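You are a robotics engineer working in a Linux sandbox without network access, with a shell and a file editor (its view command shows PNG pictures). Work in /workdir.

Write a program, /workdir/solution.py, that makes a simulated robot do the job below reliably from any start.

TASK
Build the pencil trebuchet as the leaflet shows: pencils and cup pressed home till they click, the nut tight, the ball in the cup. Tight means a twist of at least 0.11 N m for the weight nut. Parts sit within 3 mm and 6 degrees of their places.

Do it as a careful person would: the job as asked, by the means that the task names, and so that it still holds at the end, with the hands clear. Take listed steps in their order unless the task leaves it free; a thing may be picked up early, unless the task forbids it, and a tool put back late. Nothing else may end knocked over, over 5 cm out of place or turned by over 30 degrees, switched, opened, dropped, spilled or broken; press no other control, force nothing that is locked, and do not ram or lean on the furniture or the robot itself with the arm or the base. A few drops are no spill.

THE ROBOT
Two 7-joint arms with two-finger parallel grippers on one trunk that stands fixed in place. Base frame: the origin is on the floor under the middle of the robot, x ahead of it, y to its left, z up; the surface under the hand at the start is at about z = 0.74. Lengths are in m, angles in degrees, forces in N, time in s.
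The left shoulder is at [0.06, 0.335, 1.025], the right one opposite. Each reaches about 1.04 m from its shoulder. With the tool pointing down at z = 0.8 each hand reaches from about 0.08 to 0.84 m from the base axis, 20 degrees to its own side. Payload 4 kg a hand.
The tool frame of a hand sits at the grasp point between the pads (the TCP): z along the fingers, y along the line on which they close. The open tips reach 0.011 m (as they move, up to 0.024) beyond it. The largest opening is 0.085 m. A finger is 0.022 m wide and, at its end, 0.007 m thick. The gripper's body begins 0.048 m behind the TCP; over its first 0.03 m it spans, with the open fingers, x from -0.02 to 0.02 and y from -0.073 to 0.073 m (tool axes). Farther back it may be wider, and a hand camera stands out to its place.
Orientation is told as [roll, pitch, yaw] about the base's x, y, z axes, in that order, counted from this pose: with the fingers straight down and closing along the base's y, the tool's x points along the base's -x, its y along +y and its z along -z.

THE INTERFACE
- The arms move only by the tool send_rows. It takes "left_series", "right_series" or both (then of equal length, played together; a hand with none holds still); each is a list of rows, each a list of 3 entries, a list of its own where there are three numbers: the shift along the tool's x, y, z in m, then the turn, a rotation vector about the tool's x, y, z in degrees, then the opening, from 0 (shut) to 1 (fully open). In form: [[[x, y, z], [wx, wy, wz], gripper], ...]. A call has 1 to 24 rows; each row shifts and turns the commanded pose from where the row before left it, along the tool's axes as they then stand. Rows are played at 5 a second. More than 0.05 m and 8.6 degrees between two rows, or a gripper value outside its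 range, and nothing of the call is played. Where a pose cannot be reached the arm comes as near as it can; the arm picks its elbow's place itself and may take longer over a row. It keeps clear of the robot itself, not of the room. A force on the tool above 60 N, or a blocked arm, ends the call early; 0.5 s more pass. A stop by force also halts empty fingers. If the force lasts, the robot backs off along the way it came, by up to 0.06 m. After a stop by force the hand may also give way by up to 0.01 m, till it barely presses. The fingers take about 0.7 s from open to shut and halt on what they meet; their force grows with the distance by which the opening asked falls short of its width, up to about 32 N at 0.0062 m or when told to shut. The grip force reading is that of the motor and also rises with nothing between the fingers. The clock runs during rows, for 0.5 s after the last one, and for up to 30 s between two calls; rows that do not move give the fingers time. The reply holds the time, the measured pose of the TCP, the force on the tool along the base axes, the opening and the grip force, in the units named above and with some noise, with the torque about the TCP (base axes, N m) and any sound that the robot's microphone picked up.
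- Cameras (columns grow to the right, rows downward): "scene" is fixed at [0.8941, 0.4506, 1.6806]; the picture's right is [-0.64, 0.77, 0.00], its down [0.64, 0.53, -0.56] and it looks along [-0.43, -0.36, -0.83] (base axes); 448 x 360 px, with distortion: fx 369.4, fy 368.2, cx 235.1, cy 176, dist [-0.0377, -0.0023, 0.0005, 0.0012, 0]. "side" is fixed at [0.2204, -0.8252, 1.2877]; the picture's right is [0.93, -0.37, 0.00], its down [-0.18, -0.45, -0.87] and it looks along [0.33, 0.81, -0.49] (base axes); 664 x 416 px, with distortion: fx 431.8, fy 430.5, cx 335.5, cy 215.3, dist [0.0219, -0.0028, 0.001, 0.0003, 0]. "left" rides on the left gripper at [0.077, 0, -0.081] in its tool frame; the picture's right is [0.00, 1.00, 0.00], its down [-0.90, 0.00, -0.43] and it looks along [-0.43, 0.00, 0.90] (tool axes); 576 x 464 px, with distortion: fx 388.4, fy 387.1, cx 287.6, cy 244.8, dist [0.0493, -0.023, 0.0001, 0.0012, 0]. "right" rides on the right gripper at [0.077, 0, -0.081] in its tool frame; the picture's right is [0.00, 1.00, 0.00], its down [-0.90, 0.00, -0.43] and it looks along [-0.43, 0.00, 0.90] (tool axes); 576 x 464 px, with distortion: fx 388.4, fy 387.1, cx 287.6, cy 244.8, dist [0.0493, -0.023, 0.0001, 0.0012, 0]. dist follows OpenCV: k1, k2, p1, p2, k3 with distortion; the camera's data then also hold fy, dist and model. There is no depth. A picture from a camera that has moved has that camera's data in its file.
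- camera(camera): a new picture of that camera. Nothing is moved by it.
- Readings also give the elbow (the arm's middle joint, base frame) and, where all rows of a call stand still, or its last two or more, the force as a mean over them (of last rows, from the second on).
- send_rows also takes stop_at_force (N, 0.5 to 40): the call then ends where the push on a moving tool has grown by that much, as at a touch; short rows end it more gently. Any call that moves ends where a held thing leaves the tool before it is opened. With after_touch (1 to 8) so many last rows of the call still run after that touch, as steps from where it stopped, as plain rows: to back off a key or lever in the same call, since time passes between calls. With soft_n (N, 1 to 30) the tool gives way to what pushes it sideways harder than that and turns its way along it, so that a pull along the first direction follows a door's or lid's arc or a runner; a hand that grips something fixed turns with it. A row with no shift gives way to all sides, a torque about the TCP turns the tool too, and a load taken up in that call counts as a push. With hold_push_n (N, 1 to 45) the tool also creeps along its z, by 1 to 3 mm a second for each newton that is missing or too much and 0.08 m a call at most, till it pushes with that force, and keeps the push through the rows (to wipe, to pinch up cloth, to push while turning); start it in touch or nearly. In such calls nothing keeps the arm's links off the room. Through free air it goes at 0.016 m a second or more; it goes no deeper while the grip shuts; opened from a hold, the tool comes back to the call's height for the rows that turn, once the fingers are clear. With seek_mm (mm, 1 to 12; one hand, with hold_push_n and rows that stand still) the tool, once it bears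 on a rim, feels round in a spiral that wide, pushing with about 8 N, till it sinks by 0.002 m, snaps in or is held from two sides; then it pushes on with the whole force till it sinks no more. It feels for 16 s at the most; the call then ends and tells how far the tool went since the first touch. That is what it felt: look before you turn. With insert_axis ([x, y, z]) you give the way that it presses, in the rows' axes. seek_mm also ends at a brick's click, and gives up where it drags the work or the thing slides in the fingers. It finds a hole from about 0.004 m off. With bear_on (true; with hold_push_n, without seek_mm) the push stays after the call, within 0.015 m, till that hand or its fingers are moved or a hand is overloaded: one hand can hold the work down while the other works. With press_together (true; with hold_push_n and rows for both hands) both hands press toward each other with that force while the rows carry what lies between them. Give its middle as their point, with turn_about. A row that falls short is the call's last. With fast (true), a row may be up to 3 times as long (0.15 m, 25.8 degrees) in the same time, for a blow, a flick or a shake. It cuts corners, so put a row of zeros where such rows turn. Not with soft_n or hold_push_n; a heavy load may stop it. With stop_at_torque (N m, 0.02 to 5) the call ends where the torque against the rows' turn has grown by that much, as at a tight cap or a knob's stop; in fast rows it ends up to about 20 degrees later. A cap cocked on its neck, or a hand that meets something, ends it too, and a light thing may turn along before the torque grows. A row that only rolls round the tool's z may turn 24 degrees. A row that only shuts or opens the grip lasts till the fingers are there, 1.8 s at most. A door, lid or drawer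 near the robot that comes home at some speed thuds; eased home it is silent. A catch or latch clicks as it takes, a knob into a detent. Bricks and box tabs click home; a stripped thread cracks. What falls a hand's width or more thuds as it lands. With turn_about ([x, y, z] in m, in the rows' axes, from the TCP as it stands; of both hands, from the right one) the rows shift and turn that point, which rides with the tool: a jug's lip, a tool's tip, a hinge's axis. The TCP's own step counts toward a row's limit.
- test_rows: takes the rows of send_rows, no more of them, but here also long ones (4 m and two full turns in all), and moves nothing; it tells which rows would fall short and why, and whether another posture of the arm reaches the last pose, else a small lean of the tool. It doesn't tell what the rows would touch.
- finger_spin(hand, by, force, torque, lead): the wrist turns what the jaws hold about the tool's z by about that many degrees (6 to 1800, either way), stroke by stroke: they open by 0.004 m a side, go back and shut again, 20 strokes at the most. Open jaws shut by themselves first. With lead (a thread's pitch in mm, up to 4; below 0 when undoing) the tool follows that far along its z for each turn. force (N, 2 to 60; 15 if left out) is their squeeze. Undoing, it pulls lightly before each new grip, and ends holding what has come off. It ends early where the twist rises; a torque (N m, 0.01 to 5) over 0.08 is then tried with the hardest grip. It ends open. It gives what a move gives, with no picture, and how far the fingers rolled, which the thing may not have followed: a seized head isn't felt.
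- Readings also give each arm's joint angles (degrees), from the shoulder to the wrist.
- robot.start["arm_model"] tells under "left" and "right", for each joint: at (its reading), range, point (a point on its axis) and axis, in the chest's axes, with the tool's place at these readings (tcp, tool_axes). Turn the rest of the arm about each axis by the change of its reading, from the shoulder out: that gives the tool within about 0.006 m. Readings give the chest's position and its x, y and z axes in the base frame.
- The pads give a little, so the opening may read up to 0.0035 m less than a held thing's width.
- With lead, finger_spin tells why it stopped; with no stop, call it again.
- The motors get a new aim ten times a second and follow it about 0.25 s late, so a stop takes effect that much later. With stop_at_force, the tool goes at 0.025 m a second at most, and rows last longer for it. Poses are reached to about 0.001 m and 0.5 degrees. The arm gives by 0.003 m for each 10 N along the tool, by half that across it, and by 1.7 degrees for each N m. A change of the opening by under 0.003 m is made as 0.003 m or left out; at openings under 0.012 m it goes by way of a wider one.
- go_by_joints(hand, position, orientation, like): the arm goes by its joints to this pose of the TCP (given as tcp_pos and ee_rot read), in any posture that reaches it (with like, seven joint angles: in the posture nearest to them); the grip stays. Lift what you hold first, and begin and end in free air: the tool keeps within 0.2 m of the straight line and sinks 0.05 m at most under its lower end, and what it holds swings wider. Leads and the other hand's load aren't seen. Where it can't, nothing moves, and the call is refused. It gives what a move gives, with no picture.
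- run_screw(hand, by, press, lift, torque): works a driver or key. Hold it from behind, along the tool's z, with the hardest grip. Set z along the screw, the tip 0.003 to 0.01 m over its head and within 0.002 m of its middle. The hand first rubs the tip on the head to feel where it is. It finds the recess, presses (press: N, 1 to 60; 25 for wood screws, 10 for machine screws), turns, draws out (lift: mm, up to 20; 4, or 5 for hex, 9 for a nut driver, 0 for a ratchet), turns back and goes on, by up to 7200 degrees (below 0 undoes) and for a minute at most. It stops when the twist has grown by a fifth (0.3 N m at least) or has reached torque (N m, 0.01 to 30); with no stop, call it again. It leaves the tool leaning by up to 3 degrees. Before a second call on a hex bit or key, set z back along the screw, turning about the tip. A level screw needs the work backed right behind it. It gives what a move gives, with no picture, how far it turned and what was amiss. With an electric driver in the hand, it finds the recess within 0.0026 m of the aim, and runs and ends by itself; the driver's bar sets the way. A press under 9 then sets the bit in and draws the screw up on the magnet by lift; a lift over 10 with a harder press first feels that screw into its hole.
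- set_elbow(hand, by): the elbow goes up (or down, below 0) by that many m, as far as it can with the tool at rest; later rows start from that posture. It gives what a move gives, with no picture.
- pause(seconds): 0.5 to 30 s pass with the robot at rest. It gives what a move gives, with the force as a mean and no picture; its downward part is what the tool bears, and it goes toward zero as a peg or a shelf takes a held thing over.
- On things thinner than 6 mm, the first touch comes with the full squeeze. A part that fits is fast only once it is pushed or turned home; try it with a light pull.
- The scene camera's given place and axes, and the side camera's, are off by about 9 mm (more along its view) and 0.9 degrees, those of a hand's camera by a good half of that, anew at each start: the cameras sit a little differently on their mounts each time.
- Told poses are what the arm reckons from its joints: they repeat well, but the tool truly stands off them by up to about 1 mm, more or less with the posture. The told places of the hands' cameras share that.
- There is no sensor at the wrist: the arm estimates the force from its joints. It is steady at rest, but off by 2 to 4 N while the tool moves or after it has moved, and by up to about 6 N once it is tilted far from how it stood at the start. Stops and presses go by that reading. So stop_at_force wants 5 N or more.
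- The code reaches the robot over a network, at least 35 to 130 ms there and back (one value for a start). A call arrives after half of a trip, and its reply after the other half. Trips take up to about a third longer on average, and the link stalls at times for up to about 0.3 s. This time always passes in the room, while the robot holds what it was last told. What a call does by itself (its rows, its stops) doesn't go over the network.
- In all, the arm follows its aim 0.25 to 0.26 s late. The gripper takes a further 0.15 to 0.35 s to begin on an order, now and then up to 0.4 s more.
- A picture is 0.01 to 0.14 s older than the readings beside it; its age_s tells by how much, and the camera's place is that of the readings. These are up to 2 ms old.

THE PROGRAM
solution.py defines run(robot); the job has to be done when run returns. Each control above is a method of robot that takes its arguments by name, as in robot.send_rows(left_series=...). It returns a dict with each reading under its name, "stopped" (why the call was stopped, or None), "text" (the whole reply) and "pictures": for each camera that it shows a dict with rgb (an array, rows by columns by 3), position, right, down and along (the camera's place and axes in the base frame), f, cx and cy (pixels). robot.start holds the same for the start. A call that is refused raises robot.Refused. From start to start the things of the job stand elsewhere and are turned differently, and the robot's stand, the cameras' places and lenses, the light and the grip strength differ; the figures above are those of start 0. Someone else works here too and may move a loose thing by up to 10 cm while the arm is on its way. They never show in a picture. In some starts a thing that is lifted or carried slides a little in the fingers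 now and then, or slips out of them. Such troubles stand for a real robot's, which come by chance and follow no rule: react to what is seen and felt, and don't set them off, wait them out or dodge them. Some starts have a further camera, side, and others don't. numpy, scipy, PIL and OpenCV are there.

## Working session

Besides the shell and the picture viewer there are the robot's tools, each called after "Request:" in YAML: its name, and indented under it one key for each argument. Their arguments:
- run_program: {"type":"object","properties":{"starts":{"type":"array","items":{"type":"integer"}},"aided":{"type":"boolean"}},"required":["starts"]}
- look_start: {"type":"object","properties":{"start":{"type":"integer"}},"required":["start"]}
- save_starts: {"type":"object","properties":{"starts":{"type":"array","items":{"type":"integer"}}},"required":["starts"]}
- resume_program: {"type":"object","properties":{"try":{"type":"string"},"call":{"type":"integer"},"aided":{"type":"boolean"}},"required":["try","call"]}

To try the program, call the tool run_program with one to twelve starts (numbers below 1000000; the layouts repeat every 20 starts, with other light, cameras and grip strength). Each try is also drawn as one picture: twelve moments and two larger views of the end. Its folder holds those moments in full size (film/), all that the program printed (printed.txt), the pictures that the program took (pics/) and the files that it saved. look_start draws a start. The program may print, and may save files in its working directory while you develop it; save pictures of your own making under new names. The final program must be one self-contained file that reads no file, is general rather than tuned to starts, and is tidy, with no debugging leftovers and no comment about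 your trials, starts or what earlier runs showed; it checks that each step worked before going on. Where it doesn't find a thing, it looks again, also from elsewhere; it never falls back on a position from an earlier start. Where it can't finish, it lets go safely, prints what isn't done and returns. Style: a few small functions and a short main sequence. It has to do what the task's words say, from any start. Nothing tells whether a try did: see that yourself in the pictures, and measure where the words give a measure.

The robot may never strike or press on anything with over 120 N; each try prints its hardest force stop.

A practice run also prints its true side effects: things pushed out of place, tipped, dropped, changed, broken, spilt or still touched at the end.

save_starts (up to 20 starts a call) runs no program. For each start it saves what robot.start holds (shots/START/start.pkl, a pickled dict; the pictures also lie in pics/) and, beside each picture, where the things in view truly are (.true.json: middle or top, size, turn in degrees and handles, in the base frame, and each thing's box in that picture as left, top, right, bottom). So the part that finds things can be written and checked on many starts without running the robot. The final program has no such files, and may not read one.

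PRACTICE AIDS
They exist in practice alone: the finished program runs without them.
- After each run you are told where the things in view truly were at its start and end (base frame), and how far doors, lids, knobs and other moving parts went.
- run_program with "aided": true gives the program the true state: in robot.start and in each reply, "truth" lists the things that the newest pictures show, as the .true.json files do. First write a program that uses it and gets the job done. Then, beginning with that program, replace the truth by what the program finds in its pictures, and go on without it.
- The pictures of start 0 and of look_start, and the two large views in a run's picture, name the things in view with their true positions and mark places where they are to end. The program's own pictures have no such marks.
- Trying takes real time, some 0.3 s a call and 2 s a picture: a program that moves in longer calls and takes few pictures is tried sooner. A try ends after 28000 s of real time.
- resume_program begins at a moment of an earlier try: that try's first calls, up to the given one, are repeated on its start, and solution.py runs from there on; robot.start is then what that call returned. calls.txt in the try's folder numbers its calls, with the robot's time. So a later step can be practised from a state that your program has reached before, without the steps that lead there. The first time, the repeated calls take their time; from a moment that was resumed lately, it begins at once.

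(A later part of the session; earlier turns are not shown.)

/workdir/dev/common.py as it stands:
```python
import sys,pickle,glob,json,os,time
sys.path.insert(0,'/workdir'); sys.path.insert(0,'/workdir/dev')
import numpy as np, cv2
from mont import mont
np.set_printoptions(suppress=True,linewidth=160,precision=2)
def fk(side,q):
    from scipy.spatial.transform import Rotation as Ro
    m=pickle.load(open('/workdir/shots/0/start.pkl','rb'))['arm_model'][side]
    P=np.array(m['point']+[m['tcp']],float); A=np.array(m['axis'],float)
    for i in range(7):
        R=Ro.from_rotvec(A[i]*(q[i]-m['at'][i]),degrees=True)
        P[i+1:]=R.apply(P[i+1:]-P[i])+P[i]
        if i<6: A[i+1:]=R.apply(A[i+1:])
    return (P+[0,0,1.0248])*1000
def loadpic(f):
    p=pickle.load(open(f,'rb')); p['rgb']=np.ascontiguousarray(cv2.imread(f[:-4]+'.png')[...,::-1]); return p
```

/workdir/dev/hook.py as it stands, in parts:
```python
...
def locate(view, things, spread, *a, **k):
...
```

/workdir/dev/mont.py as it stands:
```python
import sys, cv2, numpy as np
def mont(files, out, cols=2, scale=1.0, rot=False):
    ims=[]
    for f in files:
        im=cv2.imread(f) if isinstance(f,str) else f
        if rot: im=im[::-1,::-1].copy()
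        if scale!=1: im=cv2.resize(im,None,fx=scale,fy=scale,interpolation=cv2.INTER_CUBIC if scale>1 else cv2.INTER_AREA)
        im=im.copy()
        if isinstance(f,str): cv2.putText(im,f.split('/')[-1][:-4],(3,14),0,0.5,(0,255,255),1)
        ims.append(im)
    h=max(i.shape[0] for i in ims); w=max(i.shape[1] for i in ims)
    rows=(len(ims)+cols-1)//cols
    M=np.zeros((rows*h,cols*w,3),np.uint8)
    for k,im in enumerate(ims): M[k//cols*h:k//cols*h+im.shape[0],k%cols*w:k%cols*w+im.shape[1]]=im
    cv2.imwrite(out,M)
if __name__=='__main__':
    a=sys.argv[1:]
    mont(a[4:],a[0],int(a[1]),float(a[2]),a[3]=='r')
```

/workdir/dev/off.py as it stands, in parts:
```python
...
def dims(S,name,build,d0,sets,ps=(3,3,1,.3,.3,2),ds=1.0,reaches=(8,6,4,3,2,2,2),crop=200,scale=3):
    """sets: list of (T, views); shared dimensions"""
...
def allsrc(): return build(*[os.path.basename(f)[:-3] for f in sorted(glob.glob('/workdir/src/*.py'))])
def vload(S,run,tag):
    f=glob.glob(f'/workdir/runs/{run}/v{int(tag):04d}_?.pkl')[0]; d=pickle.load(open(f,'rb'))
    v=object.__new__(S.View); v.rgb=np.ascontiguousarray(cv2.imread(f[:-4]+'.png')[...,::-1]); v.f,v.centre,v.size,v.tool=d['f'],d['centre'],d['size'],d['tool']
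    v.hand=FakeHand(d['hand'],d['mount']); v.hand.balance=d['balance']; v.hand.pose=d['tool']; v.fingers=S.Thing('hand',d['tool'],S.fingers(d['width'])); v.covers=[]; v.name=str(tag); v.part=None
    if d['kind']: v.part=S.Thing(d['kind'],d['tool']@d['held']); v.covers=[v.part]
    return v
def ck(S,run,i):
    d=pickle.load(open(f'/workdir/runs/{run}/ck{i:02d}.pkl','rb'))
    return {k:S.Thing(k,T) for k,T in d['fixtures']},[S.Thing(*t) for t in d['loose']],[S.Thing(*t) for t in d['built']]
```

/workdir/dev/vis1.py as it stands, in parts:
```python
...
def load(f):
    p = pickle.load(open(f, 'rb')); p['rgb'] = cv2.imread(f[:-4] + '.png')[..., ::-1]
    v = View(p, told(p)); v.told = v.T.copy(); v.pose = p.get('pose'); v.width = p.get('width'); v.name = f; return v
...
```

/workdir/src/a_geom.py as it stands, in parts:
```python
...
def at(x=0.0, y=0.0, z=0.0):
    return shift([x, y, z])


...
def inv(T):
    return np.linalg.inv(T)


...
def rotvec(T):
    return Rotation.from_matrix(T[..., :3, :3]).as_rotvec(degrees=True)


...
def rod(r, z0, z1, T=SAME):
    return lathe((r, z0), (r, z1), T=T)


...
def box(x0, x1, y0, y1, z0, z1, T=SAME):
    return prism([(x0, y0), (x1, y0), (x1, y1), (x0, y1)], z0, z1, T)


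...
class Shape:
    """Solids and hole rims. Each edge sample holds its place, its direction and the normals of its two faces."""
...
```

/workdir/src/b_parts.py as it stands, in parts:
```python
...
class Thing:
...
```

```bash
cd /workdir/runs/017_start20; python3 ../../dev/mont.py ../../pics/m1.png 3 0.6 n o0333_l.jpg o0351_l.jpg o0372_r.jpg o0390_r.jpg o0412_r.jpg o0433_l.jpg; sed -n '/step 16/,$p' log.txt | cut -c1-200 | head -8;  sed -n '/step 10/,/step 11/p' log.txt | cut -c1-200; python3 - <<'EOF'
import pickle,numpy as np
d=pickle.load(open('ck16.pkl','rb')); print([h['joints'] for h in d['hands']])
EOF
```

```text
[442] ===== step 16 cpu 8
[443] send l24 [241.9 389.7 1099.2] r[0.1 0.6 99.8] F[0.6 -0.6 0.6] w44.7 g0.1 q[52 -29 38 111 17 92 63] | 
[444] send l1 [241.8 389.8 1099.3] r[0.2 0.5 99.8] F[0.6 -0.6 0.7] w44.7 g0.0 | 
[445] send r16 [404.1 -403.6 817.7] r[0.3 -1.7 -149.8] F[-0.4 0. 1. ] w64.0 g0.0 q[132 -37 132 123 44 42 0] | 
[447] locate 0447_r weight 1 merit 0.77 at [403.1 -406.7 745.2] d [1. -0. -0.3] rot [1.3 -1.1 0.1]
[447] locate 0447_r weight 1 merit 0.77 at [402.8 -406.9 744.5] d [-0.3 -0.2 0. ] rot [-0. 0. 0.1]
[448] send r5 [402.6 -406.1 796.7] r[-0.5 0. -149.7] F[-0.1 0.3 0.5] w42.0 g0.0 | 
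[449] send r5 [402.9 -406.8 801.1] r[-0.5 0. -149.8] F[-0.4 0.4 0.3] w42.0 g0.1 | 
[321] ===== step 10 cpu 2
[322] send l24 [396.3 -59.6 821.2] r[-0.1 -0.1 68.3] F[0.7 0.8 0.6] w48.0 g0.1 q[67 44 30 91 -26 52 84] | 
[324] locate 0324_l block 1 merit 0.82 at [397.8 -59.6 759.7] d [0.5 0.2 0. ] rot [-0.2 0.2 -0.2]
[324] locate 0324_l block 1 merit 0.80 at [397.8 -59.4 759.3] d [0.1 0.3 0. ] rot [-0. 0. -0.]
[325] send l5 [397.3 -59.7 801.1] r[0. -0.1 68.4] F[-0.1 0.3 2.3] w26.0 g0.0 | 
[326] send l4 [398.4 -59.1 804.1] r[0. -0.1 68.4] F[-0.6 1.1 2.4] w26.0 g0.1 | 
[327] send l4 [397.5 -59.3 804.5] r[-0.1 -0.1 68.3] F[-1.6 0.5 2. ] w26.0 g0.1 | 
[328] send l4 [398. -59.6 804.6] r[-0.1 -0.1 68.4] F[-0.5 -0.1 1.6] w26.0 g0.0 | 
[329] send l9 force=8 [398. -59.7 769.6] r[-0.1 -0.1 68.4] F[-0.8 0.9 2.6] w26.0 g0.0 | 
[330] send l1 [398. -59.5 769.4] r[-0.1 -0.1 68.4] F[-0.6 1. 2.5] w18.0 g26.9 | 
[331] send l16 [562.9 40.5 969.6] r[-0.1 -0.1 91.2] F[-1.3 -1. 0.8] w18.0 g27.1 q[48 43 38 63 -25 82 75] | 
[333] locate 0333_l block 1 merit 0.53 at [563.5 38.1 959.8] d [0.8 -2.4 0.2] rot [1.4 0.1 0.1]
[333] locate 0333_l pencil 4 merit 0.70 at [521.7 40.4 834.4] d [0.4 0. -0.1] rot [-0. -0. 0.2]
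[334] send l5 [562.5 42.8 950. ] r[-0.3 1.3 91.2] F[0.8 0.2 1.5] w18.0 g27.5 | 
[335] send l5 [562.6 43.8 953.9] r[-0.3 1.3 91.1] F[0.1 0.2 2.8] w18.0 g26.6 | 
[336] send l12 force=6 [563.2 43.6 937.8] r[-0.3 1.3 91.1] F[0.6 -2.7 2.7] w18.0 g26.6 | stopped in row 9 (left hand): ; 
[337] send l1 [563. 45.2 937.7] r[-0.3 1.3 91.1] F[-0.1 -0.7 1. ] w29.3 g0.1 | 
[338] send l4 [563.1 46.9 983.2] r[-0.4 1.4 91.1] F[0.3 -0.6 0.4] w29.3 g0.1 | 
[340] locate 0340_l block 1 merit 0.74 at [563.5 41.9 923.4] d [-0.5 0.8 -4.5] rot [-0.1 0.1 -0. ]
[340] ===== step 11 cpu 3
[array([ 50.6,  42.4,  33.7,  53.7, -23.4,  89.7, 124.9]), array([ 68. , -36.2,  40.3, 111.8,  22.2,  96.5,  49.2])]
```

View /workdir/pics/m1.png

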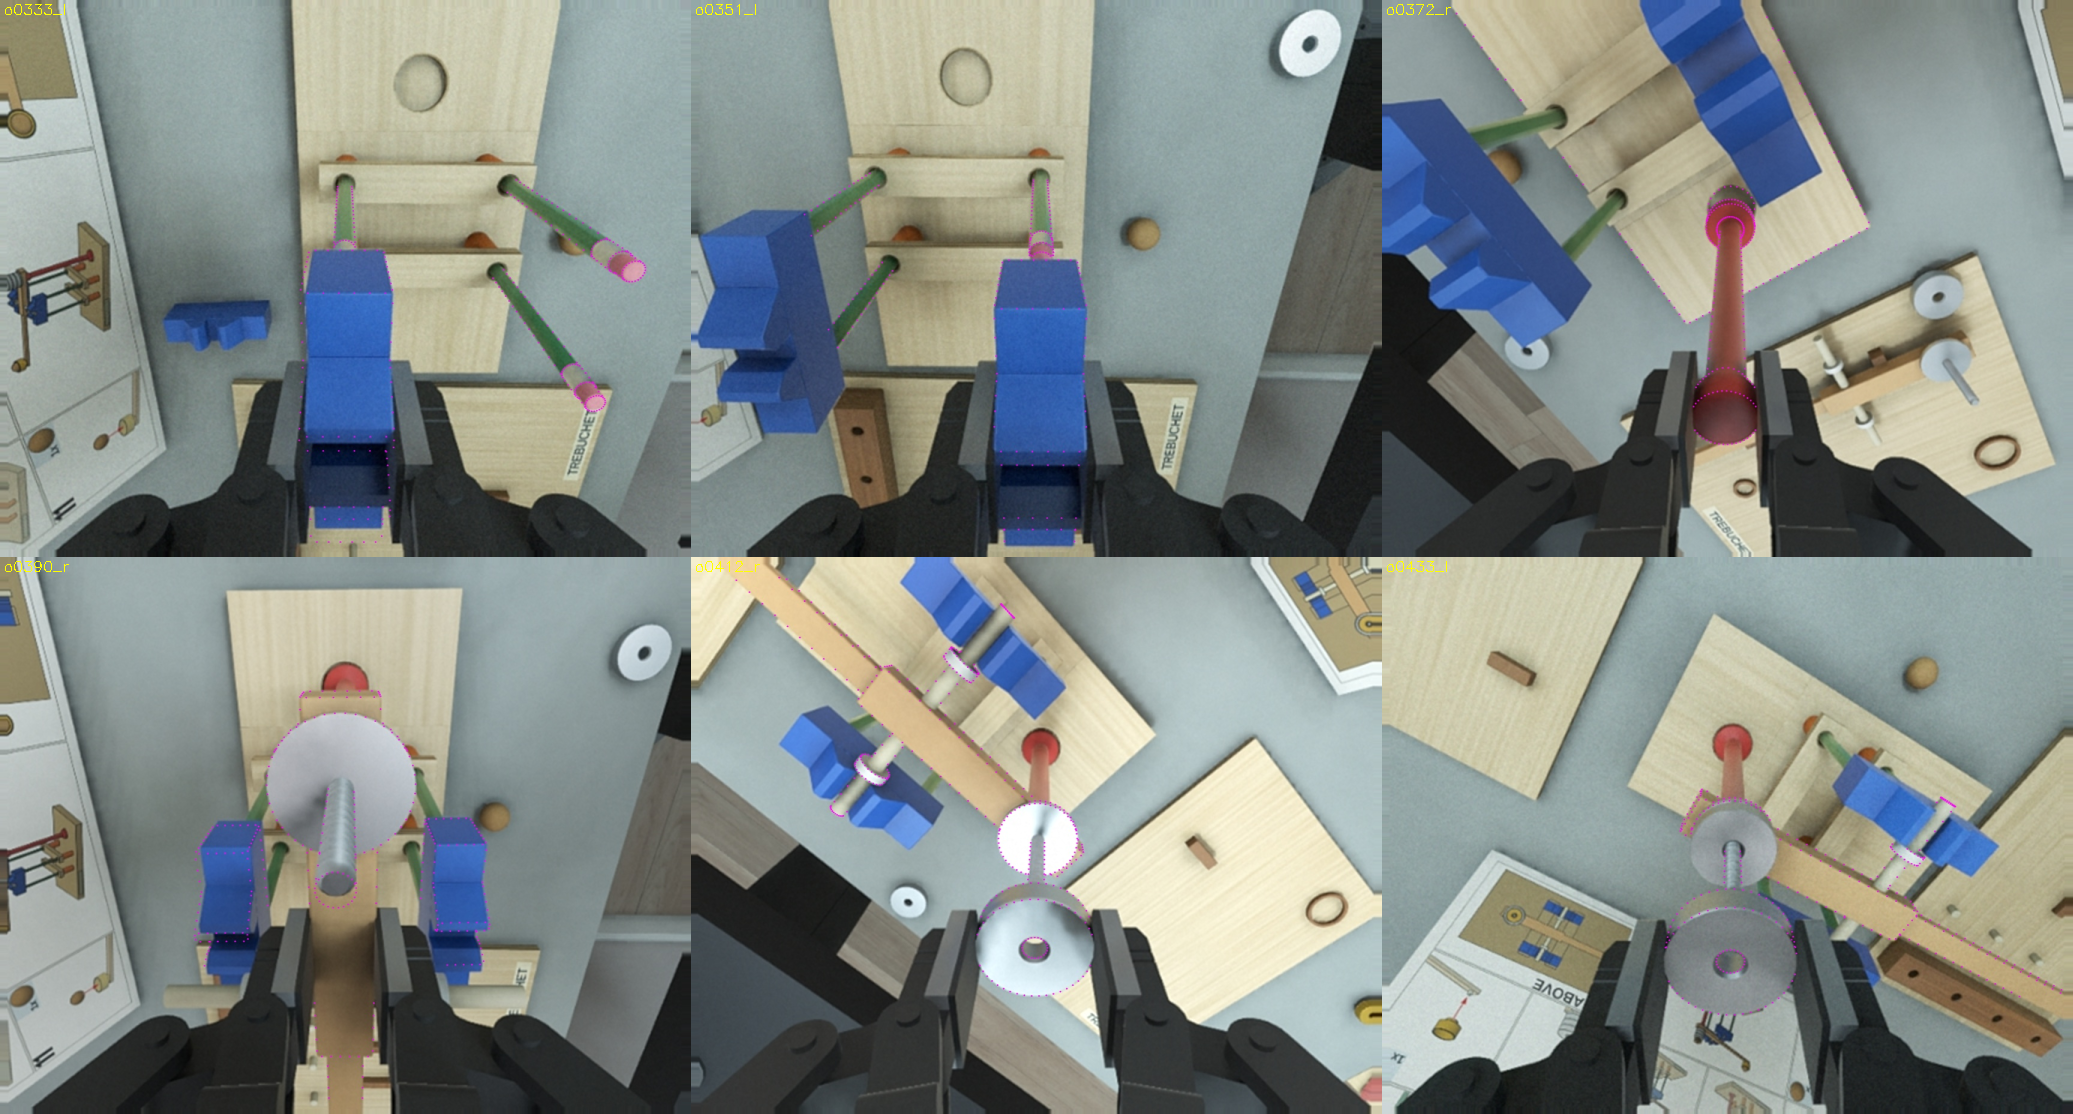

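```bash
cd /workdir/dev; cat > t_h.py <<'EOF'
from off import *
S=allsrc()
for run,tags in (('017_start20',(333,351,295,372,390,412,433)),('016_start20',(213,232,251,272)),('015_start20',(93,122))):
  for t in tags:
    v=vload(S,run,t); v.covers=[]; out=[]
    for dz in (-4,-2,-1,0,1,2,3,4,6,9):
        p=S.Thing(v.part.kind,S.at(z=-dz)@v.part.pose)
        mv,m=S.locate(v,[p],[3,0.4,0.05,0.7,3,0.7],3,v.tool); d=(S.inv(v.tool)@mv@p.pose-S.inv(v.tool)@v.part.pose)[:3,3]
        out.append(f'{dz}:{m:.2f}({d[0]:.1f})')
    mv,m=S.locate(v,[v.part],[5,0.4,5,0.7,3,0.7],3,v.tool); D=S.inv(v.tool)@mv@v.tool; d=(S.inv(v.tool)@mv@v.part.pose-S.inv(v.tool)@v.part.pose)[:3,3]
    print(t,v.part.kind,' '.join(out),'| free',f'{m:.2f}',d.round(1),S.rotvec(D).round(1))
EOF
python3 t_h.py
```

```text
333 block -4:0.45(3.8) -2:0.49(2.9) -1:0.44(2.6) 0:0.52(1.8) 1:0.40(-0.3) 2:0.47(3.5) 3:0.52(2.2) 4:0.69(0.9) 6:0.59(-1.3) 9:0.38(-0.9) | free 0.53 [ 1.9 -0.7 -0.2] [-0.  -1.4 -0.1]
351 block -4:0.45(-0.6) -2:0.53(0.4) -1:0.77(0.3) 0:0.71(-0.4) 1:0.61(-0.0) 2:0.41(-3.5) 3:0.38(-0.8) 4:0.37(-0.2) 6:0.41(-2.2) 9:0.25(-1.1) | free 0.83 [ 0.1 -0.2 -0.6] [-0.  -0.1  0. ]
295 brace -4:0.46(0.4) -2:0.57(0.8) -1:0.73(0.0) 0:0.74(-0.5) 1:0.55(-1.0) 2:0.58(-1.5) 3:0.38(-0.9) 4:0.32(-1.5) 6:0.29(-1.3) 9:0.36(-2.5) | free 0.78 [-0.3 -0.1 -0.4] [-0.  0. -0.]
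372 prop -4:0.55(1.2) -2:0.57(0.7) -1:0.57(0.5) 0:0.56(0.2) 1:0.53(-0.0) 2:0.50(-0.2) 3:0.49(-0.5) 4:0.42(-0.9) 6:0.39(-1.3) 9:0.42(-2.0) | free 0.57 [ 0.5 -0.  -1. ] [-0.1 -0.1  0. ]
390 arm -4:0.53(0.2) -2:0.64(0.2) -1:0.67(0.2) 0:0.64(0.2) 1:0.55(-0.1) 2:0.54(-0.1) 3:0.52(-0.1) 4:0.50(-0.1) 6:0.47(-0.2) 9:0.31(-0.7) | free 0.67 [ 0.2 -0.1 -0.8] [0.1 0.2 0. ]
412 weight -4:0.56(2.9) -2:0.66(1.5) -1:0.72(0.8) 0:0.68(0.1) 1:0.65(-0.5) 2:0.60(-1.2) 3:0.46(-2.0) 4:0.45(-3.0) 6:0.38(-4.5) 9:0.30(0.1) | free 0.71 [ 0.6 -0.1 -0.7] [-0.   0.8 -0. ]
433 weight -4:0.51(3.0) -2:0.49(1.6) -1:0.59(0.8) 0:0.61(-0.0) 1:0.62(-0.8) 2:0.57(-1.7) 3:0.49(-2.5) 4:0.44(-3.5) 6:0.32(-3.8) 9:0.25(-0.1) | free 0.62 [-0.3 -0.2  0.3] [ 0.  -1.2  0. ]
213 grip -4:0.52(1.9) -2:0.59(1.3) -1:0.64(0.5) 0:0.66(-0.2) 1:0.66(-1.0) 2:0.64(-1.7) 3:0.65(-2.5) 4:0.62(-3.2) 6:0.59(-4.5) 9:0.26(1.5) | free 0.65 [-1.1  0.   1.2] [-0.  -0.4  0. ]
232 grip -4:0.41(0.8) -2:0.63(1.0) -1:0.69(0.2) 0:0.68(-0.6) 1:0.62(-1.4) 2:0.54(-2.1) 3:0.46(-2.8) 4:0.46(-3.7) 6:0.32(-3.8) 9:0.20(1.0) | free 0.68 [-0.7 -0.2  0. ] [-0.1 -1.3 -0. ]
251 grip -4:0.45(2.3) -2:0.57(1.4) -1:0.62(0.7) 0:0.63(-0.0) 1:0.61(-0.8) 2:0.65(-1.6) 3:0.65(-2.3) 4:0.62(-2.9) 6:0.58(-4.2) 9:0.35(-3.8) | free 0.64 [-1.5 -0.   1.8] [ 0.3  0.6 -0. ]
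272 grip -4:0.40(0.8) -2:0.64(1.0) -1:0.68(0.3) 0:0.70(-0.5) 1:0.66(-1.2) 2:0.61(-2.0) 3:0.62(-2.8) 4:0.58(-3.4) 6:0.50(-4.7) 9:0.22(1.5) | free 0.68 [-0.7 -0.1  0.3] [ 0.  -1.1  0. ]
93 pencil -4:0.71(1.7) -2:0.70(1.2) -1:0.76(0.9) 0:0.79(0.6) 1:0.79(0.3) 2:0.65(0.0) 3:0.65(-0.3) 4:0.68(-0.6) 6:0.73(-1.1) 9:0.73(-2.0) | free 0.80 [ 0.5 -0.4  0.3] [ 0.1  0.5 -0. ]
122 pencil -4:0.71(1.2) -2:0.73(0.6) -1:0.75(0.3) 0:0.80(0.0) 1:0.80(-0.2) 2:0.66(-0.5) 3:0.67(-0.8) 4:0.66(-1.1) 6:0.69(-1.7) 9:0.70(-2.5) | free 0.80 [-0.1 -0.1  0.6] [-0.   0.4 -0. ]
```

```bash
cd /workdir/dev; cat > t_p.py <<'EOF'
from off import *
S=allsrc(); F,L,B=ck(S,'017_start20',14); arm=[b for b in B if b.kind=='arm'][0].pose
def mk(e=89.6,w=8.8,h=5.6,w2=5.8,h2=2.6,ra=3.3,la=55,rc=6.9,c0=26.9,c1=31.1,rf=16.9,hf=9.1,rs=2.9,hs=53.5,sx=70,px=-149,rp=2.9,hp=7.8,e2=-158):
    ST=S.at(sx)
    return S.Shape([S.box(-20,e,-w,w,-h,h),S.box(e2,-20,-w2,w2,-h2,h2),S.rod(ra,-la,la,S.ACROSS),S.rod(rc,c0,c1,S.ACROSS),S.rod(rc,-c1,-c0,S.ACROSS),S.rod(rf,h,hf,ST),S.rod(rs,hf,hs,ST),S.rod(rp,h2,hp,S.at(px))])
import inspect
d0={k:p.default for k,p in inspect.signature(mk).parameters.items()}
h=vload(S,'017_start20',390); held=h.part.pose; h.covers=[]
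a0=[l for l in ck(S,'017_start20',13)[1] if l.kind=='arm'][0].pose
sets=[(held,[h]),(arm,[vload(S,'017_start20',t) for t in (399,412)]),(a0,[vload(S,'017_start20',t) for t in (384,372,364)]+[vload(S,'013_start20',t) for t in (40,43,31,37)])]
I=dims(S,'arm',mk,d0,sets,ps=(1,1,.3,.3,.3,.5),ds=0.6,crop=None,scale=2,reaches=(5,4,4,3,2,2,2))
mont([i for i in I[:4]],'/workdir/pics/m1.png',2,0.85); print(arm[:3,3],a0[:3,3])
EOF
python3 t_p.py
```

```text
arm q 0.57 {'e': 89.9, 'w': 8.7, 'h': 5.8, 'w2': 5.9, 'h2': 2.6, 'ra': 3.2, 'la': 55.0, 'rc': 6.9, 'c0': 26.9, 'c1': 31.1, 'rf': 17.0, 'hf': 9.3, 'rs': 3.0, 'hs': 52.7, 'sx': 70.0, 'px': -148.8, 'rp': 2.7, 'hp': 7.7, 'e2': -157.8} [[521.3, 39.9, 966.8], [520.8, 40.8, 932.9], [530.0, -193.1, 767.0]]
[521.    40.83 932.59] [ 529.73 -192.8   766.2 ]
```

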